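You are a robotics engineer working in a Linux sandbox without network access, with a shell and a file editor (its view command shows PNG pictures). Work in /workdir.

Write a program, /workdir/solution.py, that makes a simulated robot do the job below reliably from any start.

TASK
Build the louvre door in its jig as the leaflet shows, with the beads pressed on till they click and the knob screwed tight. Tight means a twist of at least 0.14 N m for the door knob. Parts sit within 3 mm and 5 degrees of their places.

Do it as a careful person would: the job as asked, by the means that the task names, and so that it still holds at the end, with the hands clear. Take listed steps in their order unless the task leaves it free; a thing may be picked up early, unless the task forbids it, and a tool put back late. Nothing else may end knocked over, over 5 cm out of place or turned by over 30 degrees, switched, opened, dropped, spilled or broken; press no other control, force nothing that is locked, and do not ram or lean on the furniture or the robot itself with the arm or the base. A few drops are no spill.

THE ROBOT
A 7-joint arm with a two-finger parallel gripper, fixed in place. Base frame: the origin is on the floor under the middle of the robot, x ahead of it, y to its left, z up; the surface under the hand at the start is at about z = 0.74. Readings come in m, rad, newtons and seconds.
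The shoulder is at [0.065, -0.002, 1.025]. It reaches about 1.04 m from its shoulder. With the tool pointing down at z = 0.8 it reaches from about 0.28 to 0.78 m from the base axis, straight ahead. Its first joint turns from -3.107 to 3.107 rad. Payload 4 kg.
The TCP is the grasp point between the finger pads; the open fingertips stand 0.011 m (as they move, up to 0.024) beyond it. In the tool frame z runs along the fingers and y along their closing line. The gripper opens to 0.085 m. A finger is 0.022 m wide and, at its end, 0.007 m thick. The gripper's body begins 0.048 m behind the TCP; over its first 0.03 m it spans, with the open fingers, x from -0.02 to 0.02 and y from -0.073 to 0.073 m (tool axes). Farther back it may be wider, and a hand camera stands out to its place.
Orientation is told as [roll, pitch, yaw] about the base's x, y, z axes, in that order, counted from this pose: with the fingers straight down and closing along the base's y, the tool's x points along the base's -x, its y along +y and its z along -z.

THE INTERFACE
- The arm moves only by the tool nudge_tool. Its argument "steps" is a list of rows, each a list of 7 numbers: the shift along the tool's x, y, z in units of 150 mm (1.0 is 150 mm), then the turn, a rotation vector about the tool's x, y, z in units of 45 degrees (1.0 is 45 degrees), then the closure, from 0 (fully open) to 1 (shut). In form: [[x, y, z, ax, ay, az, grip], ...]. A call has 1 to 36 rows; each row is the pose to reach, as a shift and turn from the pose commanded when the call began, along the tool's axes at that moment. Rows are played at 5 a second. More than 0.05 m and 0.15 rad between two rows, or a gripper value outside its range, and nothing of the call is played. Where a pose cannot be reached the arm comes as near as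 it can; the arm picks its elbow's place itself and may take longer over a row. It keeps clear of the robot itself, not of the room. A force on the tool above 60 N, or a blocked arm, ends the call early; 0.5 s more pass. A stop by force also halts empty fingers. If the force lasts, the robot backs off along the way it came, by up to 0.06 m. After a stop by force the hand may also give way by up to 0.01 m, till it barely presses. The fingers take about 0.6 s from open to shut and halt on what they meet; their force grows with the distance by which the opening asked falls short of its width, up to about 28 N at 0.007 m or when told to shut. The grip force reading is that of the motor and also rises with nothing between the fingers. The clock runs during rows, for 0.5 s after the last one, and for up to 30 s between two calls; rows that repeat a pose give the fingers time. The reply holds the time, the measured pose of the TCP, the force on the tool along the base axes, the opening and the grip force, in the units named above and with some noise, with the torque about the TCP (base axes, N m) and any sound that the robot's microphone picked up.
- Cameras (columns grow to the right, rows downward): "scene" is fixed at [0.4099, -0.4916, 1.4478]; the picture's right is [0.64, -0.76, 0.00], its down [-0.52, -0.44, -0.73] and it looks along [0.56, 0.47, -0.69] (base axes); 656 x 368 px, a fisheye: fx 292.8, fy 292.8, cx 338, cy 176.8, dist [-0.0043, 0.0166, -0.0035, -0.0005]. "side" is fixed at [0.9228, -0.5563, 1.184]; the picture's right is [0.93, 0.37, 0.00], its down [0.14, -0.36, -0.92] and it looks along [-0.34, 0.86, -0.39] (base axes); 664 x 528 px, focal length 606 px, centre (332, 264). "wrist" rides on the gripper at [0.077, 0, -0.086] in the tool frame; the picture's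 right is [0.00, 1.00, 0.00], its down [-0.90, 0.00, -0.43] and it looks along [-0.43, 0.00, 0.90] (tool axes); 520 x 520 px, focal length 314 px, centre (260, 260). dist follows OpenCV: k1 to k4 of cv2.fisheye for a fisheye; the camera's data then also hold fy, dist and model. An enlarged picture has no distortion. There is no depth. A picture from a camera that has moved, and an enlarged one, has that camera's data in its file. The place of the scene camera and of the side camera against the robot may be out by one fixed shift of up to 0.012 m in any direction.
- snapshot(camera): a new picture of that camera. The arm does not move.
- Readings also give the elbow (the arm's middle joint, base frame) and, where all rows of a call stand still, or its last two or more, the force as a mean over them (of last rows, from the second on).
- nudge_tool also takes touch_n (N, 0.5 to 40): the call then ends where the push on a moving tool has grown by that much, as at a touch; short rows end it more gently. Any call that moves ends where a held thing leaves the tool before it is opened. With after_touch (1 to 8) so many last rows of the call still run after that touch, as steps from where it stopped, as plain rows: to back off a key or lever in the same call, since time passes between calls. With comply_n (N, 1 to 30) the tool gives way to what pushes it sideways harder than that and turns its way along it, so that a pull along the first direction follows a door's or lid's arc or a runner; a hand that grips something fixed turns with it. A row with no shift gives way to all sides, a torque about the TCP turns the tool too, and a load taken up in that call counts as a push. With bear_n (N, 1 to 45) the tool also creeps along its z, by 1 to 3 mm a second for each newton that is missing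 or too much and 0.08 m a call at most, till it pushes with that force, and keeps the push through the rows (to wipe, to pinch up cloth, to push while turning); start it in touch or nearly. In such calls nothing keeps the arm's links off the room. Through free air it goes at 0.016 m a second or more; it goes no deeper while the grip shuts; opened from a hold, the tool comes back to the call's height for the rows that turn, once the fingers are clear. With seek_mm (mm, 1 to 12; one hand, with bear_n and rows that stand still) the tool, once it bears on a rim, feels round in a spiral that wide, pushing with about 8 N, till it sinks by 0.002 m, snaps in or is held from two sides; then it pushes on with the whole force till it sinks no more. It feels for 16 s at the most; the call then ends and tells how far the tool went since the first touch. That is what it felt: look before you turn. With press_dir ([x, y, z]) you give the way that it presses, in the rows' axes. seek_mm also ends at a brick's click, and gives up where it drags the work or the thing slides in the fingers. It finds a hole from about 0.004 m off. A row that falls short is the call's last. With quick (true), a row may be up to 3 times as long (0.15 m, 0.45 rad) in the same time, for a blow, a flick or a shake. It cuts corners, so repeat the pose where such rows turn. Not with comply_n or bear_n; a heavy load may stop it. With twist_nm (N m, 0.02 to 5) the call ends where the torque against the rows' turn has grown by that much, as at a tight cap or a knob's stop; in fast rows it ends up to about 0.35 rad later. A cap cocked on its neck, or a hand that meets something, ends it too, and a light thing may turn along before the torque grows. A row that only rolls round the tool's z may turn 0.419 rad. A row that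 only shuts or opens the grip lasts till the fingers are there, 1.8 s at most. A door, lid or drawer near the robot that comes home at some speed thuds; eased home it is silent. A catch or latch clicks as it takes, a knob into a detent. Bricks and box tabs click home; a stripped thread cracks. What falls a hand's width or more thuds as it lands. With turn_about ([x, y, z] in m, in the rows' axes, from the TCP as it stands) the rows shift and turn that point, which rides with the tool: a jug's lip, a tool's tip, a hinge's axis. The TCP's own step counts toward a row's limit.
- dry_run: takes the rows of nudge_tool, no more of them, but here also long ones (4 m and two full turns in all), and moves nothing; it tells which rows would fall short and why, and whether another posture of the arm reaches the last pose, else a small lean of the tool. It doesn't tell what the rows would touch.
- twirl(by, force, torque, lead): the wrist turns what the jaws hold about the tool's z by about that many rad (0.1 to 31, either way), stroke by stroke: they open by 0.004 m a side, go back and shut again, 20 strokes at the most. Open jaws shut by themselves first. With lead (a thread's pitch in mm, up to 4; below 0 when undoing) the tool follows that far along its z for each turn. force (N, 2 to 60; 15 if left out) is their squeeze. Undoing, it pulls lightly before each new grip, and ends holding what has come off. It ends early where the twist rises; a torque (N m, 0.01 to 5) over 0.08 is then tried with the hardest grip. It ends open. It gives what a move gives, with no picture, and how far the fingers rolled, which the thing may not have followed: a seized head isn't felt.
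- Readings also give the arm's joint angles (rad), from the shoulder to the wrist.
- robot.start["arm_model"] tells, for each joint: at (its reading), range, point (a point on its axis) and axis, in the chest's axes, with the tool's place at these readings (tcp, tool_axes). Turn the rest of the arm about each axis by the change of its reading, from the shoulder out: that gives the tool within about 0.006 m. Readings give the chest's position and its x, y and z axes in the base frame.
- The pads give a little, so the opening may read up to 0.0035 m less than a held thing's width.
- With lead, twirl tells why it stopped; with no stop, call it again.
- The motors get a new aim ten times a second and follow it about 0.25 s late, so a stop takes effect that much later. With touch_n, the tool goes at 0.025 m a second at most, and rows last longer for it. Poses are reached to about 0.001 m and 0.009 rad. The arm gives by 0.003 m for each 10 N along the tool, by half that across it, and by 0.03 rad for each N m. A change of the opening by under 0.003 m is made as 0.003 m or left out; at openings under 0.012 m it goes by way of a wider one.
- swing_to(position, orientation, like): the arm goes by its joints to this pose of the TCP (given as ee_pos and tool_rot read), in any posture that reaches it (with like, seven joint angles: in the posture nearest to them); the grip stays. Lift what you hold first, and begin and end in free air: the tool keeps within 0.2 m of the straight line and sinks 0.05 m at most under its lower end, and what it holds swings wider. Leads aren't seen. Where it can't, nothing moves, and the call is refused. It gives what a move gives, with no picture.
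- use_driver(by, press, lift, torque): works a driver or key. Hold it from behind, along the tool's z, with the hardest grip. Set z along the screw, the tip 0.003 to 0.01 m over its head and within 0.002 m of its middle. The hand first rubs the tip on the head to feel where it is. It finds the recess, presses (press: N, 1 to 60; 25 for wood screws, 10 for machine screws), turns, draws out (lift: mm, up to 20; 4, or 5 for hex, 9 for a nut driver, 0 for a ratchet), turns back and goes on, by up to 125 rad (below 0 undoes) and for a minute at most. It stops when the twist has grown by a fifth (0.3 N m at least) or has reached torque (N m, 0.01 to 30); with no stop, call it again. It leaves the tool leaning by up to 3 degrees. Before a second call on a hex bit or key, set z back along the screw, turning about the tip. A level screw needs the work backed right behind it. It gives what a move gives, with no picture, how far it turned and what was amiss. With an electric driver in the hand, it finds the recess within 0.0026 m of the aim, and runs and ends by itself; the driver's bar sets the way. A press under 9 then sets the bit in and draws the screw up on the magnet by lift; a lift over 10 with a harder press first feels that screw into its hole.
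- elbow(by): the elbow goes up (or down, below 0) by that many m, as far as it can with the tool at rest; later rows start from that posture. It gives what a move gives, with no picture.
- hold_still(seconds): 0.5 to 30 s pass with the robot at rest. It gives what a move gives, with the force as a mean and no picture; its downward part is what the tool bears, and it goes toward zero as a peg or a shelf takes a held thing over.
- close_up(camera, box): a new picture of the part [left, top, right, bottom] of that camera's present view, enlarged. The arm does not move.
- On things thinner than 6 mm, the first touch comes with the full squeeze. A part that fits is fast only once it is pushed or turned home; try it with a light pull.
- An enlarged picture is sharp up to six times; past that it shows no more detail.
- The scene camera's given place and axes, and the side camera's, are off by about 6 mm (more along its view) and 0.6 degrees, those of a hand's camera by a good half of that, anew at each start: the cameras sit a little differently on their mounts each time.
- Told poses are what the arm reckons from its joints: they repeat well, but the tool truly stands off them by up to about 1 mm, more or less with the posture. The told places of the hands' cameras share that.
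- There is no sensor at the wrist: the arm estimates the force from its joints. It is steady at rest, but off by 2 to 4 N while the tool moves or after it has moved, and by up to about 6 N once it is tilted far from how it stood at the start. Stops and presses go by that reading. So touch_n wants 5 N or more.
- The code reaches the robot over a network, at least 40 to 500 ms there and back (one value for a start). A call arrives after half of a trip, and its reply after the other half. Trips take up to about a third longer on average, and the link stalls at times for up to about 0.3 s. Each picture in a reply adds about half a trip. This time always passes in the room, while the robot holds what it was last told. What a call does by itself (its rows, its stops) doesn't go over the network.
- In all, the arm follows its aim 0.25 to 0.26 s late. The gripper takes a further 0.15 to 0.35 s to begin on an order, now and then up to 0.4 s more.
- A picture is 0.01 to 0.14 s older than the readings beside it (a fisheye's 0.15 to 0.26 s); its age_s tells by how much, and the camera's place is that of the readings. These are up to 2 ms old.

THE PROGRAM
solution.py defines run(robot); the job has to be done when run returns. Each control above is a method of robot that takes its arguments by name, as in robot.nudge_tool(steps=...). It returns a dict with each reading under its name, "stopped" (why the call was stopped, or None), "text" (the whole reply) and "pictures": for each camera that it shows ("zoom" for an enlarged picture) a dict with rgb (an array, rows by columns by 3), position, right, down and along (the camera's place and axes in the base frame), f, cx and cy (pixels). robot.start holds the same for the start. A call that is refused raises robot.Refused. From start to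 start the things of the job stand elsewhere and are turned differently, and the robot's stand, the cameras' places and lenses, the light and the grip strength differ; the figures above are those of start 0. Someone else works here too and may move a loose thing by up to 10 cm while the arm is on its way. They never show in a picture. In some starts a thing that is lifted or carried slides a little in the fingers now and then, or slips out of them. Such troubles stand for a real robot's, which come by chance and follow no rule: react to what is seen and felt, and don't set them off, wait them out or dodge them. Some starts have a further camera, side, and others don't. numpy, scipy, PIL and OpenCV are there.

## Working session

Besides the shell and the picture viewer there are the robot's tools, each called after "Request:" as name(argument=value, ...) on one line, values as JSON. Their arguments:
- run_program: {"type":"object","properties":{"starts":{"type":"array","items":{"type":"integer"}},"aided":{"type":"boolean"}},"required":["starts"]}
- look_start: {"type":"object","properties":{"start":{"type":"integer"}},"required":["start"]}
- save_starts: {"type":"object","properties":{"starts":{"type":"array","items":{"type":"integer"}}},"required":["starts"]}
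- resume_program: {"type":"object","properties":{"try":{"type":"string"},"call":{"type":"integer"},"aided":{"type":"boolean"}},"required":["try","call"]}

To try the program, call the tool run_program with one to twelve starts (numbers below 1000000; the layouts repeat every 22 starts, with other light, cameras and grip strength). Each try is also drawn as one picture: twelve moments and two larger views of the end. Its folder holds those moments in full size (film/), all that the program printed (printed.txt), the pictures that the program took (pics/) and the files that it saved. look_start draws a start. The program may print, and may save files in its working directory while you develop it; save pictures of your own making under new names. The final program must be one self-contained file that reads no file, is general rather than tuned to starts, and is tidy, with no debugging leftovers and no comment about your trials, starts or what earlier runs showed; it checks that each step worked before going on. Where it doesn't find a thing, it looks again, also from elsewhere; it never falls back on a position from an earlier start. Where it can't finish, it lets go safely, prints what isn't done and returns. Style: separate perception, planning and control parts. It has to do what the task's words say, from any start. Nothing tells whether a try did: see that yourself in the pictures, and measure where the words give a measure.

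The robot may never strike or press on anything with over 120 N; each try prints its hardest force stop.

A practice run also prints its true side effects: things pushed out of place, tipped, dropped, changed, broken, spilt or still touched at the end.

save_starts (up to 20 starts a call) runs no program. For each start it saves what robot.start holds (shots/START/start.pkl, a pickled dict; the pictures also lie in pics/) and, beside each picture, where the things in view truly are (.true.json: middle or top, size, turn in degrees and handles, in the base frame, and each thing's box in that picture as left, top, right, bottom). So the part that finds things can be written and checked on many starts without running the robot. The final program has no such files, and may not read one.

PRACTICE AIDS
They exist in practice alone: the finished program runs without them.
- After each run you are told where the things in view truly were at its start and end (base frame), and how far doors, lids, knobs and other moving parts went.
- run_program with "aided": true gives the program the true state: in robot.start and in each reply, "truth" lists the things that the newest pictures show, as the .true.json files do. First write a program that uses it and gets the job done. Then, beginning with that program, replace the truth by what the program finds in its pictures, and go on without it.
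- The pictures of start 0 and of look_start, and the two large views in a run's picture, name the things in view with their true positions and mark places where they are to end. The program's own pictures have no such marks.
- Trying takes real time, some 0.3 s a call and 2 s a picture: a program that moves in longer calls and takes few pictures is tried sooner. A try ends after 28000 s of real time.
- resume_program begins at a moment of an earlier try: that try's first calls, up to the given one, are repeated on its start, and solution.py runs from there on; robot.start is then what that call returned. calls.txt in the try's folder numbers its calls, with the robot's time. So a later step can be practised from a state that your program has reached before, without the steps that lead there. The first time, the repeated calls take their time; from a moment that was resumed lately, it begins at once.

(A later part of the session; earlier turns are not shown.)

```bash
cd /workdir && cat dev/src/20_perception.py dev/src/22_fit.py dev/src/24_scene.py
```

```text
# ======================================================================================
# Perception
# ======================================================================================

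class Optics:
    """What has been learnt about the hand camera: its error of mounting and its colours."""

    def __init__(self):
        self.mount_error = np.eye(4)
        self.table_colour = None


class View:
    """One picture of the hand camera."""

    def __init__(self, picture, gap, optics):
        self.rgb = np.ascontiguousarray(picture['rgb'][..., :3])
        self.focal, self.centre = picture['f'], np.array([picture['cx'], picture['cy']]) - 0.5
        axes = Rotation.from_matrix(np.column_stack([picture[k] for k in ('right', 'down', 'along')])).as_matrix()
        self.told = frame(1000 * np.asarray(picture['position']), axes)
        self.optics = optics
        self.hidden = np.zeros(self.rgb.shape[:2], np.uint8)
        for solid in finger_solids(gap):
            self.paint(self.hidden, self.pixels(apply(inv(CAMERA_MOUNT @ optics.mount_error), solid)))
        self.hidden[[0, 1, -2, -1]] = self.hidden[:, [0, 1, -2, -1]] = 1

    @property
    def pose(self):
        return self.told @ self.optics.mount_error

    @property
    def hand(self):
        """The pose of the tool when the picture was taken."""
        return self.told @ inv(CAMERA_MOUNT)

    def pixels(self, local):
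        return self.focal * local[..., :2] / np.maximum(local[..., 2:], 5) + self.centre

    def project(self, points):
        return self.pixels(apply(inv(self.pose), points))

    def scale(self, points):
        """Pixels per millimetre at these points."""
        return self.focal / np.maximum(apply(inv(self.pose), points)[..., 2], 5)

    def sample(self, pixels, image=None, border=0):
        flat = np.asarray(pixels, np.float32).reshape(-1, pixels.shape[-2], 2)
        image = self.rgb.astype(np.float32) if image is None else image
        values = cv2.remap(image, flat, None, cv2.INTER_LINEAR, borderValue=(border,) * 4)
        return values.reshape(pixels.shape[:-1] + image.shape[2:])

    def covered(self, screens=()):
        """The mask of the pixels that the hand or these things take up."""
        mask = self.hidden.copy()
        for thing in screens:
            for solid in thing.shape.solids:
                corners = apply(thing.pose, solid)
                self.paint(mask, self.project(corners), 1 + 0.8 * self.scale(corners.mean(0)))
        return mask

    @staticmethod
    def paint(mask, pixels, margin=0):
        hull = cv2.convexHull(np.clip(pixels, -30000, 30000).round().astype(np.int32))
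        cv2.fillConvexPoly(mask, hull, 1)
        if margin:
            cv2.polylines(mask, [hull], True, 1, int(min(2 * margin + 1, 200)))


# ---- materials and the plan view -----------------------------------------------------

MATERIALS = ('table', 'wood', 'walnut', 'steel', 'brass', 'paper', 'pine')


def log_colour(view):
    red, green, blue = cv2.split(np.log(cv2.GaussianBlur(view.rgb.astype(np.float32), (0, 0), 0.7) + 6))
    return np.dstack([red - green, blue - green, green])


def is_green(colours):
    return (colours[..., 0] < -0.07) & (colours[..., 1] < 0) & (colours[..., 2] > 4)


def table_colour(views):
    """The median colour of the green table top, or None where too little of it shows."""
    colours = np.vstack([log_colour(view)[view.hidden == 0][::7] for view in views])
    green = colours[is_green(colours)]
    return np.median(green, axis=0) if len(green) > 1500 else None


def materials(view):
    """For each pixel, how much it looks like each of MATERIALS (0 to 1)."""
    reference, own = view.optics.table_colour.copy(), table_colour([view])
    if own is not None:
        reference[2] = own[2]
    warm, blue, light = cv2.split((log_colour(view) - reference).astype(np.float32))
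    yellow = warm - blue + 0.2 * ramp(view.rgb[..., 0].astype(np.float32), 245, 253) * ramp(blue, 0.02, -0.03)
    bright = ramp(light, -0.2, 0.02)
    return np.dstack([ramp(warm, 0.17, 0.09) * ramp(abs(blue), 0.15, 0.09) * ramp(light, -1.2, -0.9),
                      ramp(yellow, 0.28, 0.38) * bright,
                      ramp(warm, 0.17, 0.27) * ramp(light, 0.05, -0.08) * ramp(blue, -0.2, -0.1),
                      ramp(blue, 0.1, 0.16) * ramp(warm, 0.32, 0.25),
                      ramp(blue, -0.25, -0.38) * ramp(light, -0.3, 0),
                      ramp(yellow, 0.36, 0.3) * ramp(warm, 0.1, 0.17) * bright,
                      ramp(yellow, 0.28, 0.38) * np.maximum(bright, ramp(blue, -0.15, -0.25))]).astype(np.float32)


class PlanView:
    """The materials that some pictures show in a level plane, seen as from straight above."""

    CELL = 2.0

    def __init__(self, views, height, low, high, screens=()):
        self.height, self.origin = height, np.asarray(low[:2], float)
        x, y = np.meshgrid(*[np.arange(a, b, self.CELL) for a, b in zip(low[:2], high[:2])])
        points = np.dstack([x, y, np.full_like(x, height)])
        total, weights = np.zeros(x.shape + (len(MATERIALS),), np.float32), np.zeros(x.shape, np.float32)
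        for view in views:
            if not hasattr(view, 'materials'):
                view.materials = materials(view)
            pixels, eye = view.project(points), view.pose[:3, 3]
            steepness = (eye[2] - height) / norm(points - eye)
            weight = (view.sample(pixels, view.covered(screens), 1) == 0) * (steepness > 0.5) * steepness ** 12
            total += weight[..., None] * np.dstack([view.sample(pixels, view.materials[..., :4].copy()),
                                                    view.sample(pixels, view.materials[..., 4:].copy())])
            weights += weight
        self.layers = {name: total[..., k] / np.maximum(weights, 1e-9) for k, name in enumerate(MATERIALS)}
        self.layers['seen'] = (weights > 0).astype(np.float32)

    def cells(self, points):
        return (np.asarray(points)[..., :2] - self.origin) / self.CELL

    def places(self, mask, stride=2):
        return np.argwhere(mask[::stride, ::stride])[:, ::-1] * stride * self.CELL + self.origin

    def erase(self, thing, margin=2):
        """Takes a thing that is already known out of the plan."""
        mask = np.zeros(self.layers['seen'].shape, np.uint8)
        View.paint(mask, self.cells(apply(thing.pose, box(*zip(thing.shape.low, thing.shape.high)))), margin / self.CELL)
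        for name in ('wood', 'brass', 'paper', 'pine') + (() if thing.shape is REST else ('walnut',)):
            self.layers[name][mask > 0] = 0

    def scores(self, pattern, places, yaws):
        """How well the pattern matches at each yaw (rows) and place (columns)."""
        result = np.zeros((len(yaws), len(places)), np.float32)
        cells = self.cells(places).astype(np.float32)
        for row, yaw in zip(result, yaws):
            axes = turn(z=yaw)[:2, :2] / self.CELL
            for layer, weight, points in pattern.zones:
                where = cells[:, None] + (points @ axes.T).astype(np.float32)
                row += weight * cv2.remap(self.layers[layer], where, None, cv2.INTER_LINEAR).mean(1)
        return result

    def refine(self, pattern, place, yaw, step):
        """The best (score, level pose at the table's height) near this place and yaw."""
        places, yaws = place + grid(span(-5, 5, 1), span(-5, 5, 1)), yaw + np.linspace(-step, step, 9)
        scores = self.scores(pattern, places, yaws)
        row, column = np.unravel_index(scores.argmax(), scores.shape)
        return scores.max(), shift(*places[column], TABLE_Z) @ turn(z=yaws[row])

    def find(self, pattern, count, within):
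        """The best matches of a pattern as (score, pose)."""
        layer, _, points = pattern.zones[0]
        places = self.places(within & (cv2.blur(self.layers[layer], (pattern.blur, pattern.blur)) > 0.15))[:30000]
        step = min(pattern.period, np.degrees(5 / norm(points).max()))
        yaws = np.arange(0, pattern.period, step)
        if not len(places):
            return []
        scores, found = self.scores(pattern, places, yaws), []
        while len(found) < count and scores.max() > 0.7 * pattern.least:
            left, matches = scores.max(0), []
            for _ in range(12):
                best = left.argmax()
                matches.append(self.refine(pattern, places[best], yaws[scores[:, best].argmax()], step))
                left[norm(places - places[best]) < 10] = 0
            score, pose = max(matches, key=lambda match: match[0])
            if score < pattern.least:
                break
            found.append((score, pose))
            local = apply(inv(pose), np.c_[places, np.full(len(places), TABLE_Z)])[:, :2]
            scores[:, (abs(local) < abs(points).max(0) + 10).all(1)] = 0
        return found


class Pattern:
    """How a thing looks from above: zones of (layer, weight, points), the first of them its body."""

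    def __init__(self, height, period, least, blur, *zones):
        self.height, self.period, self.least, self.blur, self.zones = height, period, least, blur, zones


def bar_pattern(layer, height, length, width, least):
    """A bar of this half length and half width with something else around it."""
    along, across = span(6 - length, length - 6, 12), span(4 - width, width - 4, 12)
    return Pattern(height, 180, least, 5, (layer, 0.6, grid(along, across)),
                   (layer, 0.4, grid((4 - length, length - 4), across)),
                   (layer, -0.5, grid(along, (-width - 6, width + 6))),
                   (layer, -0.5, grid((-length - 7, length + 7), across)))


def ring(radius, count=12, centres=((0, 0),)):
    angles = np.arange(count) * 2 * np.pi / count
    return np.vstack([centre + radius * np.c_[np.cos(angles), np.sin(angles)] for centre in np.asarray(centres)])


JIG_PATTERN = Pattern(15, 180, 0.5, 15, ('steel', 0.5, grid(span(-110, 110, 28), span(-58, 58, 29))),
                      ('steel', 0.5, np.vstack([grid(span(-120, 120, 30), (-120, 120)), grid((-178, 178), span(-60, 60, 20))])),
                      ('steel', -1, np.vstack([grid(span(-120, 120, 30), (-73, 73)), grid((-126, 126), span(-60, 60, 20))])))
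STILE_PATTERN = bar_pattern('wood', 26, 168, 20, 0.55)
RAIL_PATTERN = bar_pattern('wood', 30, 110, 21, 0.55)
BEAD_PATTERN = bar_pattern('walnut', 17, 125, 12, 0.5)
RACK_PATTERN = Pattern(41, 180, 0.55, 15, ('wood', 0.3, grid(span(-40, 40, 20), RACK_Y)),
                       ('wood', 0.8, grid((-69, 69), RACK_Y)), ('wood', -0.8, grid((-69, 69), RACK_Y[1:] - 13)),
                       ('wood', -0.4, grid((-79, 79), RACK_Y)))
BLOCK_PATTERN = Pattern(18, 90, 0.6, 9, ('wood', 0.6, np.vstack([ring(8, 4), ring(18, 4), ring(28, 4), box(28, 28, 0)[::2, :2]])),
                        ('wood', 0.4, np.vstack([grid((-29, 29), (-6, 6)), grid((-6, 6), (-29, 29))])),
                        ('wood', -1, np.vstack([grid((-36, 36), span(-28, 28, 14)), grid(span(-28, 28, 14), (-36, 36))])))
REST_PATTERN = Pattern(10, 180, 0.35, 15, ('pine', 0.5, grid(span(-60, 60, 15), span(-36, 36, 8))),
                       ('pine', 0.6, grid((-63, 63), span(-36, 36, 8))), ('pine', -0.6, grid((-71, 71), span(-36, 36, 8))),
                       ('table', -0.8, grid(span(-60, 60, 20), span(-37, 37, 18))),
                       ('table', 0.4, grid(span(-60, 60, 20), (-47, 47))))
KNOB_PATTERN = Pattern(24, 30, 0.55, 3, ('wood', 0.5, np.vstack([ring(5), ring(12)])), ('brass', 0.6, ring(11)),
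                       ('wood', -0.7, ring(22, 24)), ('paper', -1, ring(30, 24)))
LEAFLET_PATTERN = Pattern(0, 360, 0.55, 3, ('paper', 0.8, grid(span(-200, 200, 16), [5])),
                          ('paper', -0.8, grid(span(-200, 200, 16), [-5])),
                          ('paper', 0.2, grid((-204, 204), (4, 8))), ('paper', -0.2, grid((-222, 222), (0, 4))))
# ---- fitting a shape to the edges in pictures ----------------------------------------

OUTLINE, NOTCH, SPOT = range(3)


def along_edges(view, pose, starts, ends, pitch=6):
    """Points along these edges of a shape: (points, their edge's index, share of a full sample)."""
    length = norm(view.project(apply(pose, ends)) - view.project(apply(pose, starts)))
    counts = np.clip(np.round(length / pitch), 1, 300).astype(int)
    edge = np.repeat(np.arange(len(starts)), counts)
    part = np.concatenate([(np.arange(n) + 0.5) / n for n in counts])
    return starts[edge] + part[:, None] * (ends - starts)[edge], edge, np.minimum(length / pitch, 1)[edge]


def normals_in_picture(view, pose, starts, ends, beside):
    """Unit normals of these edges in the picture, pointing away from the points `beside` them."""
    a, b, c = (view.project(apply(pose, points)) for points in (starts, ends, beside))
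    normals = (b - a)[:, ::-1] * (1, -1) / np.maximum(norm(b - a), 1e-9)[:, None]
    return normals * np.where(((c - a) * normals).sum(1) > 0, -1, 1)[:, None]


class Edges:
    """Samples of the edges that a shape at some pose should show in one picture."""

    def __init__(self, view, shape, pose, covered, above=-np.inf):
        self.view = view
        groups = self.outline(shape, pose) + self.marks(shape, pose)
        points, normals, weights, kinds = (np.concatenate(column) for column in zip(*groups))
        pixels = view.project(apply(pose, points))
        clear = view.sample(pixels[:, None] + normals[:, None] * [[-2], [0], [2]], covered, 1).max(1) == 0
        clear &= points[:, 2] > above
        self.points, self.normals, self.weights, self.kinds = points[clear], normals[clear], weights[clear], kinds[clear]
        self.pixels = pixels[clear]
        self.scale = view.scale(apply(pose, self.points))
        self.covered = covered

    def outline(self, shape, pose):
        hulls, groups = [], []
        for solid in shape.solids:
            pixels = self.view.project(apply(pose, solid))
            starts = solid[cv2.convexHull(pixels.astype(np.float32), returnPoints=False).ravel()]
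            ends = np.roll(starts, -1, axis=0)
            normals = normals_in_picture(self.view, pose, starts, ends, np.tile(solid.mean(0), (len(starts), 1)))
            hulls.append((starts, ends, normals, (normals * self.view.project(apply(pose, starts))).sum(1)))
        for own in hulls:
            points, edge, weights = along_edges(self.view, pose, own[0], own[1])
            outside = self.view.project(apply(pose, points)) + 0.5 * own[2][edge]
            keep = np.ones(len(points), bool)
            for other in hulls:
                keep &= (outside @ other[2].T > other[3]).any(1)
            groups.append((points[keep], own[2][edge][keep], weights[keep], np.full(keep.sum(), OUTLINE)))
        return groups

    def marks(self, shape, pose):
        """Notches and the rims of spots; their normals point to the brighter side."""
        if apply(inv(pose), self.view.pose[:3, 3])[2] < shape.high[2] + 20:
            return []
        lines = [(NOTCH, a, b, np.add(a, dark)) for a, b, dark in shape.notches]
        for centre, radius, sign in shape.spots:
            rim = centre + np.c_[ring(radius / np.cos(np.pi / 24), 24), np.zeros(24)]
            lines += [(SPOT, a, b, a + sign * (a - centre)) for a, b in zip(rim, np.roll(rim, -1, axis=0))]
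        if not lines:
            return []
        kinds, starts, ends, darker = (np.array(column) for column in zip(*lines))
        points, edge, weights = along_edges(self.view, pose, starts, ends, pitch=3)
        return [(points, normals_in_picture(self.view, pose, starts, ends, darker)[edge], weights, kinds[edge])]

    def responses(self, reach):
        """Offsets along the normals (pixels), and how much each looks like the edge expected."""
        half = np.ceil(reach * np.median(self.scale) + 1.5)
        steps = np.arange(-half - 4, half + 4.1, 0.5)
        across = self.pixels[:, None] + self.normals[:, None] * steps[:, None]
        tangents = self.normals[:, None, ::-1] * (1, -1)
        colours = np.mean([self.view.sample(across + k * tangents) for k in (-1.2, 0, 1.2)], axis=0)
        slope = 2 * gaussian_filter1d(colours, 2, axis=1, order=1)
        inside = np.roll(gaussian_filter1d(colours, 2, axis=1), 5, axis=1) + 6
        warm = np.log(inside[..., 0] / inside[..., 2]) - self.view.optics.table_colour[:2] @ (1, -1)
        response = np.where((self.kinds == OUTLINE)[:, None], norm(slope) * (0.2 + 0.8 * ramp(warm, 0.1, 0.25)),
                            np.maximum(slope.sum(2), 0) / np.sqrt(3))
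        response /= 20 + gaussian_filter1d(colours.mean(2), 4, axis=1) / 8
        response *= self.view.sample(across, self.covered, 1) == 0
        return steps[8:-8], response[:, 8:-8]

    def measure(self, reach):
        """Finds for each sample the edge within `reach` millimetres of it."""
        self.targets = self.strength = np.zeros(len(self.points))
        if not len(self.points):
            return self
        steps, response = self.responses(reach)
        peaks = (response >= np.roll(response, 1, 1)) & (response > np.roll(response, -1, 1))
        peaks[:, [0, -1]] = False
        merit = peaks * np.sqrt(response) * np.exp(-0.7 * (steps / steps[-1]) ** 2)
        rows, best = np.arange(len(merit)), np.clip(merit.argmax(1), 1, len(steps) - 2)
        before, peak, after = (response[rows, best + k] for k in (-1, 0, 1))
        found = steps[best] + 0.25 * np.clip((after - before) / np.maximum(2 * peak - before - after, 1e-6), -1, 1)
        self.targets = (self.pixels * self.normals).sum(1) + found
        self.strength = ramp(peak, 0.07, 0.3) * (merit.max(1) > 0)
        return self

    def misses(self, pose):
        """Distances (mm) of the samples from the edges found, were the shape at this pose."""
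        return ((self.view.project(apply(pose, self.points)) * self.normals).sum(1) - self.targets) / self.scale

    def residuals(self, pose, tolerance):
        """The misses, weighted so that a least-squares fit heeds far-off edges little."""
        spread = np.hypot(tolerance, 0.35 / self.scale)
        misses = self.misses(pose) / spread
        weight = self.weights * self.strength * np.where(self.kinds == SPOT, 2, 1)
        return np.sign(misses) * np.sqrt(weight * np.log1p(misses ** 2))

    def agreement(self, pose):
        """For each sample, whether a clear edge lies where the pose has it."""
        return ramp(self.strength, 0.1, 0.4) * (abs(self.misses(pose)) < np.hypot(0.45, 0.9 / self.scale))


class Fit:
    """The pose at which a shape matches some pictures best, starting from a guess.

    `freedom` tells how far each of the pose's six numbers may be off, in the shape's own axes about `pivot`.
    `screens` are things that hide it, and only what is `above` a height of the shape is taken to show.
    """

    def __init__(self, views, shape, guess, freedom, reach=4.0, screens=(), pivot=(0, 0, 0), above=-np.inf):
        self.shape, self.pose = shape, guess
        freedom, amounts = np.asarray(freedom, float), np.zeros(6)
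        covers = [view.covered(screens) for view in views]
        about, back = guess @ shift(*pivot), inv(shift(*pivot))

        def posed(values):
            return about @ offset(values * freedom) @ back

        for step in (reach, reach, reach / 2, min(reach / 2, 1.2), 0.7, 0.5):
            self.edges = [Edges(v, shape, self.pose, c, above).measure(step) for v, c in zip(views, covers)]
            amounts = least_squares(
                lambda values: np.concatenate([values] + [e.residuals(posed(values), step / 4) for e in self.edges]),
                amounts, method='lm', max_nfev=60, diff_step=None).x
            self.pose = posed(amounts)
        self.weights = np.concatenate([e.weights for e in self.edges])
        self.kinds = np.concatenate([e.kinds for e in self.edges])
        self.agreed = np.concatenate([e.agreement(self.pose) for e in self.edges])

    def support(self, *kinds):
        """The share of the edges in view (of these kinds) that the pictures bear out."""
        weights = self.weights * (np.isin(self.kinds, kinds) if kinds else 1)
        return float(weights @ self.agreed / (weights.sum() + 3))


def best_fit(views, guesses, freedom, **options):
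    """The best of the fits that start from these things."""
    fits = [Fit(views, guess.shape, guess.pose, freedom, **options) for guess in guesses]
    return max(fits, key=lambda fit: fit.support() + fit.support(NOTCH, SPOT))


def calibrate(views, guess):
    """Finds the camera's error of mounting from pictures of the empty jig; returns the jig's pose and the fit's error."""
    optics = views[0].optics
    poses = [Fit([view], JIG, guess, (8, 8, 3, 1, 1, 2), reach=8).pose for view in views]
    freedom, values = np.array([4, 4, 4, 0.5, 0.5, 0.5, 10, 10, 1, 0.05, 0.05, 3]), np.zeros(12)
    for reach in (1.5, 0.8):
        edges = [Edges(view, JIG, pose, view.hidden).measure(reach) for view, pose in zip(views, poses)]

        def residuals(values, tolerance):
            optics.mount_error = offset((values * freedom)[:6])
            pose = guess @ offset((values * freedom)[6:])
            return np.concatenate([3 * values] + [e.residuals(pose, tolerance) * np.where(e.kinds == SPOT, 1, 0.4)
                                                  for e in edges])

        for tolerance in (5, 0.5):
            values = least_squares(residuals, values, args=(tolerance,), method='lm').x
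        residuals(values, 1)
        poses = [guess @ offset((values * freedom)[6:])] * len(views)
    misses = np.concatenate([e.misses(poses[0])[e.strength > 0.3] for e in edges])
    return poses[0], np.median(abs(misses)) if len(misses) > 100 else np.inf
# ---- finding the things on the table -------------------------------------------------

def table_outline(views):
    """The corners of the table top."""
    plan = PlanView(views, TABLE_Z, (-500, -1300), (1400, 1300))
    green = cv2.morphologyEx((plan.layers['table'] > 0.7).astype(np.uint8), cv2.MORPH_OPEN, np.ones((5, 5)))
    count, labels, stats, _ = cv2.connectedComponentsWithStats(cv2.dilate(green, np.ones((9, 9))))
    if count < 2:
        raise Setback('the table is not in view')
    top = plan.places((labels == 1 + stats[1:, cv2.CC_STAT_AREA].argmax()) & (green > 0))
    return cv2.boxPoints(cv2.minAreaRect(top.astype(np.float32))).astype(float)


def search(views, pattern, count, table, known=(), near=None, radius=330):
    """Level poses at which these pictures show the pattern on the table, leaving out what is known."""
    low, high = table.min(0) - 40, table.max(0) + 40
    if near is not None:
        low, high = near[:2] - radius, near[:2] + radius
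    plan = PlanView(views, TABLE_Z + pattern.height, low, high, [t for t in known if t.shape is LEAFLET])
    within = np.zeros(plan.layers['seen'].shape, np.uint8)
    View.paint(within, plan.cells(table + 0.06 * (table.mean(0) - table)))
    for thing in known:
        if thing.shape is not LEAFLET:
            plan.erase(thing)
    return [pose for _, pose in plan.find(pattern, count, within > 0)]


def shows_table(view):
    """Whether the green table top shows in the middle third of the picture."""
    return is_green(np.array_split(log_colour(view), 3, axis=1)[1]).mean() > 0.06


def clutter(views, table, known):
    """Places on the table that are neither bare nor taken up by a known thing."""
    plans = [PlanView([view], TABLE_Z, table.min(0), table.max(0)) for view in views]
    taken = np.max([plan.layers['table'] for plan in plans], axis=0) < 0.5
    places = plans[0].places(cv2.erode(taken.astype(np.uint8), np.ones((5, 5))), 4)
    for thing in known:
        local = apply(inv(thing.pose), np.c_[places, np.full(len(places), TABLE_Z)])
        places = places[((local < thing.shape.low - 12) | (local > thing.shape.high + 12))[:, :2].any(1)]
    return places


def ways_to_lie(shape, pose):
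    """What a part may be that a pattern has found at this level pose."""
    if shape in (KNOB_STILE, PLAIN_STILE):
        return [Thing(stile, pose @ shift(x) @ turn(z=yaw))
                for stile in (KNOB_STILE, PLAIN_STILE) for yaw in (0, 180) for x in (-4, 4)]
    if shape is BEAD:
        return [Thing(shape, pose @ shift(0, 4 * sin(roll), z) @ turn(x=roll))
                for z, roll in ((12, 0), (7, 0), (7, BEAD_ROLL), (7, -BEAD_ROLL))]
    if shape in (KNOB, BLOCK):
        return [Thing(shape, pose @ shift(x, y)) for x, y in ((0, 0), *ring(4, 4))]
    return [Thing(shape, pose)]
```

```bash
cd /workdir && cat dev/src/30_planning.py dev/src/32_grips.py dev/src/40_control.py
```

```text
# ======================================================================================
# Planning
# ======================================================================================

SHOULDER = np.array([60.0, 0.0, 1025.0])
UPPER_ARM, FOREARM, HAND = 420.8, 314.3, 309.5
DOWNWARD = turn(x=180)                  # the tool pointing down, its camera towards +x


def polar(pose):
    """A pose as azimuth, radius and height about the shoulder, the tool's lean (two numbers) and its twist."""
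    away = pose[:3, 3] - SHOULDER
    axes = turn(z=-heading(away)) @ frame(axes=pose[:3, :3])
    hinge = np.cross((0, 0, -1), axes[:3, 2])
    lean = hinge / max(norm(hinge), 1e-9) * np.degrees(np.arctan2(norm(hinge), -axes[2, 2]))
    return np.array([heading(away), norm(away[:2]), pose[2, 3], *lean[:2], heading((turn(*-lean) @ axes)[:2, 0])])


def from_polar(values):
    azimuth, radius, height, lean_x, lean_y, twist = values
    return (shift(*SHOULDER[:2]) @ turn(z=azimuth) @ shift(radius, 0, height)
            @ turn(lean_x, lean_y) @ turn(z=twist) @ DOWNWARD)


def reachable(pose, slack=6.0):
    """Whether the arm gets there with its elbow up and no joint at its end."""
    wrist = pose[:3, 3] - HAND * pose[:3, 2] - SHOULDER
    distance = norm(wrist)
    if not 270 < distance < UPPER_ARM + FOREARM - slack or norm(wrist[:2]) < 215:
        return False
    bend = np.arccos((FOREARM ** 2 + distance ** 2 - UPPER_ARM ** 2) / (2 * FOREARM * distance))
    forearm = turn(z=heading(wrist)) @ turn(y=np.degrees(bend - np.arcsin(wrist[2] / distance)))
    return forearm[:3, 0] @ pose[:3, 2] > np.cos(np.radians(114 - slack / 3)) and abs(polar(pose)[5]) < 150


def steps_between(start, end, length, angle):
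    step = difference(start, end)
    return max(norm(step[:3]) / length, norm(step[3:]) / angle)


def straight(start, end, length, angle=5.0):
    """Poses along the straight way, without its start."""
    count = max(1, int(np.ceil(steps_between(start, end, length, angle))))
    return [start @ offset(difference(start, end) * k / count) for k in range(1, count + 1)]


def sweep(stations, length=42.0, angle=6.5):
    """Poses along the way through these polar stations, starting and ending gently."""
    fine = [a + (b - a) * t for a, b in zip(stations, stations[1:]) for t in np.arange(10) / 10] + [stations[-1]]
    poses = [from_polar(values) for values in fine]
    way = np.cumsum([0] + [steps_between(a, b, length, angle) + 1e-6 for a, b in zip(poses, poses[1:])])
    count = int(np.ceil(way[-1])) + 2
    pace = np.minimum(np.minimum(np.arange(1, count + 1), np.arange(count, 0, -1)) / 3 + 1 / 6, 1)
    marks = np.cumsum(pace) / pace.sum() * way[-1]
    return [from_polar([np.interp(mark, way, column) for column in np.array(fine).T]) for mark in marks]


class World:
    """What is known to stand on the table."""

    def __init__(self):
        self.things = []
        self.table = None               # the corners of its top
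        self.clutter = None             # places on it where something unknown stands

    def all(self, *shapes):
        return [thing for thing in self.things if thing.shape in shapes]

    def add(self, shape, pose):
        self.things.append(Thing(shape, pose))
        return self.things[-1]

    def bare(self, points):
        """How far these points keep from the table's edge and from the clutter, seen from above."""
        sides = ConvexHull(self.table).equations
        inside = -(points[:, :2] @ sides[:, :2].T + sides[:, 2]).max()
        return min(inside, cKDTree(self.clutter).query(points[:, :2])[0].min()) if inside > 0 else inside

    def clearance(self, points, ignore=(), table=True):
        """How far these points keep from the table and the things on it (50 at the most)."""
        least = min(50.0, points[:, 2].min() - TABLE_Z) if table else 50.0
        for thing in self.things:
            if thing not in ignore:
                local = apply(inv(thing.pose), points)
                local = local[((local > thing.shape.low - least) & (local < thing.shape.high + least)).all(1)]
                if len(local):
                    least = min(least, thing.shape.distance(local).min())
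        return least

    def route(self, start, twist, goal, body, ignore=()):
        """The lowest clear way for these points of the tool frame; `twist` is the last joint's angle."""
        first, last = polar(start), polar(goal)
        first[5] = twist + wrap(first[5] - twist)
        room = [self.clearance(apply(pose, body), ignore) for pose in (start, goal)]
        if room[1] < 1:
            raise Setback('the place to go to is taken')
        ways = [[first, last]]
        for lean, rise, radius in itertools.product((1, 0.5, 0), (0, 25, 60, 120, 200, 300), (1000, 620, 520, 420, 330)):
            top = max(first[2], last[2]) + rise
            turning = [np.r_[end[0], min(end[1], radius), top, lean * end[3:5], end[5]] for end in (first, last)]
            ways.append([first, *turning, last])
        for margin, stations in itertools.product((14, 6, 2), ways):
            needed = min(margin, min(room) - 1.5)
            if all((abs(first[5]) > 145 or reachable(pose, 1)) and self.clearance(apply(pose, body), ignore) >= needed
                   for pose in sweep(stations, 20, 4)):
                return sweep(stations)
        raise Setback('no clear way')

    def viewpoint(self, target, distance, yaw, gap, lean=0.0, slant=10.0, tilt=0.0):
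        """A clear tool pose from which the camera sees the target, `slant` degrees off the tool's axis."""
        azimuth = heading(target - SHOULDER)
        for more, farther, aside in itertools.product((0, 8, 16, 24, 32, 42, 52), (0, 50), (0, 180, 90, -90)):
            axes = turn(z=azimuth) @ turn(y=-lean - more) @ turn(z=yaw + aside - azimuth) @ turn(y=tilt) @ DOWNWARD
            ray = (distance + farther) * np.array([-np.sin(np.radians(slant)), 0, np.cos(np.radians(slant))])
            pose = shift(*target) @ axes @ shift(*-(ray + CAMERA_MOUNT[:3, 3]))
            if reachable(pose, 12) and self.clearance(apply(pose, hand_points(gap))) > 18:
                return pose
        raise Setback('no place to look from')
# ---- grips ---------------------------------------------------------------------------

def upright(thing):
    return thing.pose[2, 2] > 0.97


def stance(thing):
    """The frame in which a part is gripped (level under its middle, x along it) and its width in that frame."""
    if upright(thing):
        return thing.pose, thing.shape.width
    level = shift(*thing.position) @ turn(z=heading(thing.pose[:3, 2 if thing.shape in (PEG, KNOB) else 0]))
    corners = apply(inv(level) @ thing.pose, np.vstack(thing.shape.solids))
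    low, high = corners.min(0), corners.max(0)
    return level @ shift(*(low + high)[:2] / 2, low[2]), high[1] - low[1]


class Grip:
    """A way to take a part: the tool's pose in the part's frame, and the opening to come in with."""

    def __init__(self, attitude, width, place, low, play, yaw, pitch, roll, skew):
        self.width, self.opening = width, width + play
        tips = low + 11 * abs(sin(pitch)) + (self.opening / 2 + 7) * abs(sin(roll))
        tool = (shift(place, 0, tips) @ turn(z=yaw + skew) @ turn(x=roll) @ turn(y=pitch) @ DOWNWARD
                @ shift(z=-fingertip(width)))
        self.pose = inv(attitude) @ tool
        self.grasp = inv(tool) @ shift(place) @ turn(z=skew) @ shift(-place) @ attitude     # the part in the shut hand


class Hold:
    """How a kind of part is taken. The best values come first in each list."""

    def __init__(self, places, lows, plays, lift, yaws=(0, 180), pitches=(0, 10, 20)):
        self.places = places            # along the part
        self.lows = lows                # height of the fingertips over its underside
        self.plays = plays              # by how much the fingers open wider than the part
        self.lift, self.yaws, self.pitches = lift, yaws, pitches

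    def grips(self, rough):
        """(cost, arguments of Grip), the cheapest first. Rough grips only serve to move a part to a better spot."""
        def either(*sizes):
            return sorted({sign * size for size in sizes for sign in (1, -1)})

        leans = itertools.product(either(*self.pitches), [0], [0])
        if rough:
            leans = itertools.product(either(*range(0, 71, 10)), either(0, 9, 18), either(0, 12, 24))
        options = itertools.product(self.places, self.lows if rough else self.lows[:1], self.plays, self.yaws, leans)
        return sorted((abs(place) / 30 + 1.5 * self.lows.index(low) + 0.5 * self.plays.index(play)
                       + abs(pitch) / 12 + abs(roll) / 5 + abs(skew) / 8, (place, low, play, yaw, pitch, roll, skew))
                      for place, low, play, yaw, (pitch, roll, skew) in options)


ALL_ROUND = tuple(range(0, 360, 45))
STILE_HOLD = Hold((0, -20, 20, -40, 40, -65, 65), (14, 6, 24), (20, 12, 5, 30), 45)
HOLDS = {KNOB_STILE: STILE_HOLD, PLAIN_STILE: STILE_HOLD,
         RAIL: Hold((0, -25, 25, -50, 50, -70, 70), (14, 6), (20, 10, 32), 45),
         PEG: Hold((0,), (30,), (14, 8), 35, ALL_ROUND),
         SLAT: Hold((0, -15, 15), (21,), (9, 7), 40),
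         BEAD: Hold((-28, 28, -50, 50, -75, 75, -100, 100), (1.5, -3), (16, 9, 28), 30),
         KNOB: Hold((0,), (15,), (20, 10), 30, ALL_ROUND, [0])}
BACK_OFF = 50.0                         # how far from a grip the hand stops for a last look
LEAD = 45.0                             # from how far a part is brought to its goal, at the most


def choose_grip(world, thing, goals=None):
    """The best (grip, goal) that takes a part to one of these poses; without goals, any grip that lifts it."""
    hold, best = HOLDS[thing.shape], (np.inf, None, None)
    level, width = stance(thing)
    for cost, arguments in hold.grips(rough=goals is None):
        if cost > best[0]:
            break
        grip = Grip(inv(level) @ thing.pose, width, *arguments)
        tool, hand = thing.pose @ grip.pose, hand_points(grip.opening)
        if not (reachable(tool) and reachable(shift(z=hold.lift) @ tool, 2) and reachable(tool @ shift(z=-BACK_OFF))):
            continue
        ways = [apply(tool @ shift(z=-back), hand) for back in (0, 12, 25, BACK_OFF)]
        room = min(world.clearance(np.vstack(ways), [thing]), thing.shape.distance(apply(grip.pose, hand)).min())
        if room < 0.6:
            continue
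        cost += 3 * ramp(room, 5, 1) + (polar(tool)[5] / 110) ** 2
        for goal in [None] if goals is None else goals:
            total = cost
            if goal is not None:
                there, over = goal @ grip.pose, goal @ shift(z=LEAD) @ grip.pose
                if not (reachable(there) and reachable(over)) or world.clearance(apply(there, hand_points(width)), [thing]) < 0:
                    continue
                total += (polar(there)[5] / 110) ** 2
            if total < best[0]:
                best = (total, grip, goal)
    return best[1:]


def table_spots(world, thing, grasp):
    """Poses on the bare table for a part, as high and as tilted as it is now; the handiest first."""
    tool, body = thing.pose @ inv(grasp), thing.shape.skin()
    options = []
    for azimuth, radius, twist in grid(range(-80, 101, 6), (640, 580, 520, 460, 700), (0, 30, -30, 60, -60, 90, -90)):
        pose = from_polar([azimuth, radius, tool[2, 3], 0, 0, 0]) @ inv(DOWNWARD)
        pose = pose @ turn(z=twist - heading(tool[:3, 1]) - 90) @ frame(axes=tool[:3, :3]) @ grasp
        outline = apply(pose, body)
        room = min(world.clearance(outline, [thing], table=False), world.bare(outline))
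        if room > 12:
            options.append((abs(radius - 620) / 60 + abs(twist) / 45 + (45 - min(room, 45)) / 6, len(options), pose))
    return [pose for _, _, pose in sorted(options)]


def rest_spots(world, thing):
    """Poses on the bead rest for a bead that leans as it does now."""
    attitude = inv(stance(thing)[0]) @ thing.pose
    poses = [rest.pose @ shift(0, y, 12.2) @ turn(z=yaw) @ attitude
             for rest in world.all(REST) for y in (0, 24, -24) for yaw in (0, 180)]
    body = BEAD.skin()
    return [pose for pose in poses if world.clearance(apply(pose, body), [thing, *world.all(REST)], table=False) > 8]


def choose_spot(world, thing, grip):
    """Where the hand can leave a part so as to take it anew in a better way."""
    for pose in rest_spots(world, thing) if thing.shape is BEAD else table_spots(world, thing, grip.grasp):
        there = pose @ inv(grip.grasp)
        if (reachable(there) and reachable(shift(z=25) @ there) and reachable(there @ shift(z=-BACK_OFF))
                and world.clearance(apply(there, hand_points(grip.width + 18)), [thing]) > 0.5):
            return pose
    raise Setback(f'no free spot for the {thing.shape.name}')
# ======================================================================================
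# Control
# ======================================================================================

class Arm:
    """Moves the tool to poses in the base frame, as the hand camera tells that frame."""

    def __init__(self, robot):
        self.robot, self.reply = robot, robot.start
        self.optics = Optics()
        self.bias = (np.eye(4), np.eye(4))      # before and after a reading, to make it the camera's account
        self.aim = self.pose                    # the pose last commanded
        self.closure = 1 - min(self.gap / FULL_GAP, 1)
        self.held = None                        # the part in the hand, with its pose in the tool frame
        self.heard = ''                         # the sounds since this was last cleared

    @property
    def pose(self):
        axes = Rotation.from_euler('xyz', self.reply['tool_rot']).as_matrix() @ np.diag([-1, 1, -1])
        return self.bias[0] @ frame(1000 * np.asarray(self.reply['ee_pos']), axes) @ self.bias[1]

    @property
    def gap(self):
        return 1000 * self.reply['finger_gap']

    @property
    def force(self):
        return np.asarray(self.reply.get('mean force', self.reply['force']), float)

    @property
    def twist(self):
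        return np.degrees(self.reply['joint angles'][6])

    def call(self, control, **arguments):
        reply = getattr(self.robot, control)(**arguments)
        self.heard += str(reply.get('heard', ''))
        if 'ee_pos' in reply:
            self.reply = reply
        if self.held and self.gap < 2.5:
            self.aim = self.pose
            raise Dropped(f'the {self.held.shape.name} has slipped out of the fingers')
        return reply

    def rows(self, poses):
        return [[*map(float, difference(self.aim, pose) / (150, 150, 150, 45, 45, 45)), float(self.closure)]
                for pose in poses]

    def play(self, poses, rest=1, **options):
        """Goes through the poses; False where the robot has stopped before the last of them."""
        poses = list(poses) + [poses[-1]] * rest
        while poses:
            count = 1
            while count < min(36, len(poses)) and norm(difference(self.aim, poses[count])[3:]) < 130:
                count += 1
            self.call('nudge_tool', steps=self.rows(poses[:count]), **options)
            if self.reply['stopped'] or 'out of reach' in self.reply['text']:
                self.aim = self.stopping_place([self.aim] + poses[:count])
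                return False
            self.aim, poses = poses[count - 1], poses[count:]
        return True

    def stopping_place(self, poses):
        """The pose that stays commanded after a call through these poses has been cut short."""
        row = re.search(r'row (\d+)', self.reply['stopped'] or '')
        if not row or "row's line" not in self.reply['stopped']:
            return self.pose
        end = min(int(row[1]), len(poses) - 1)
        while end > 1 and steps_between(poses[end - 1], poses[end], 0.1, 0.1) < 1:
            end -= 1
        step, gone = difference(poses[end - 1], poses[end]), difference(poses[end - 1], self.pose)
        return poses[end - 1] @ offset(step * (gone[:3] @ step[:3]) / max(step[:3] @ step[:3], 0.01))

    def line(self, goal, step=20.0, rest=1, **options):
        return self.play(straight(self.aim, goal, step), rest, **options)

    def touch(self, *goals, force=7.0, step=3.0):
        """Goes slowly through these poses; True where it has met something on the way."""
        legs = zip((self.aim, *goals), goals)
        return not self.play([pose for a, b in legs for pose in straight(a, b, step, 1.5)], touch_n=force)

    def bear(self, force, seconds=2.4):
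        """Pushes along the tool's z with this force; begins in touch."""
        self.play([self.aim] * int(5 * seconds), bear_n=force)
        self.aim = self.pose

    def travel(self, world, goal, ignore=()):
        """Goes to a pose by a clear way."""
        body = hand_points(self.gap)
        if self.held:
            body = np.vstack([body, apply(self.held.pose, self.held.shape.skin())])
        if not self.play(world.route(self.aim, self.twist, goal, body, ignore), rest=2):
            raise Setback('the arm was stopped on its way')
        self.arrive(goal)

    def arrive(self, goal):
        """In free air, makes good what the tool's pose differs from the one thought to be commanded."""
        for _ in range(3):
            if steps_between(self.aim, self.pose, 1.1, 0.6) < 1:
                self.aim = self.aim @ offset(difference(self.aim, self.pose) / 4)
                return
            self.aim = self.pose
            if norm(self.force) > 15 or not self.line(goal, 5, rest=2):
                break
        if steps_between(self.aim, self.pose, 3, 1.5) > 1 or steps_between(self.aim, goal, 1, 1) > 1:
            raise Setback('the arm has not got there')

    def withdraw(self, goal):
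        """Goes straight out of a contact, to a pose in free air."""
        self.line(goal, 12, rest=2)
        self.arrive(goal)

    def set_gap(self, gap):
        self.closure = float(np.clip(1 - gap / FULL_GAP, 0, 1))
        self.play([self.aim], rest=3)

    def look(self):
        view = View(self.call('snapshot', camera='wrist')['pictures']['wrist'], self.gap, self.optics)
        before, after = shift(*view.hand[:3, 3] - self.pose[:3, 3]), turn(*difference(self.pose, view.hand)[3:])
        self.bias, self.aim = (before @ self.bias[0], self.bias[1] @ after), before @ self.aim @ after
        return view

    def close_up(self, view, points, margin=12.0):
        """An enlarged picture of these points; `view` is a whole picture from the present pose."""
        points = np.atleast_2d(points)
        pixels, size = view.project(points), view.rgb.shape[0]
        half = np.clip(np.ptp(pixels, axis=0).max() / 2 + margin * view.scale(points).max(), size / 12, size / 2)
        middle = np.clip((pixels.min(0) + pixels.max(0)) / 2, half, size - half)
        corner, side = np.floor(middle - half).astype(int), int(2 * half)
        reply = self.call('close_up', camera='wrist', box=[int(v) for v in (*corner, *(corner + side))])
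        return View(reply['pictures']['zoom'], self.gap, self.optics)
```

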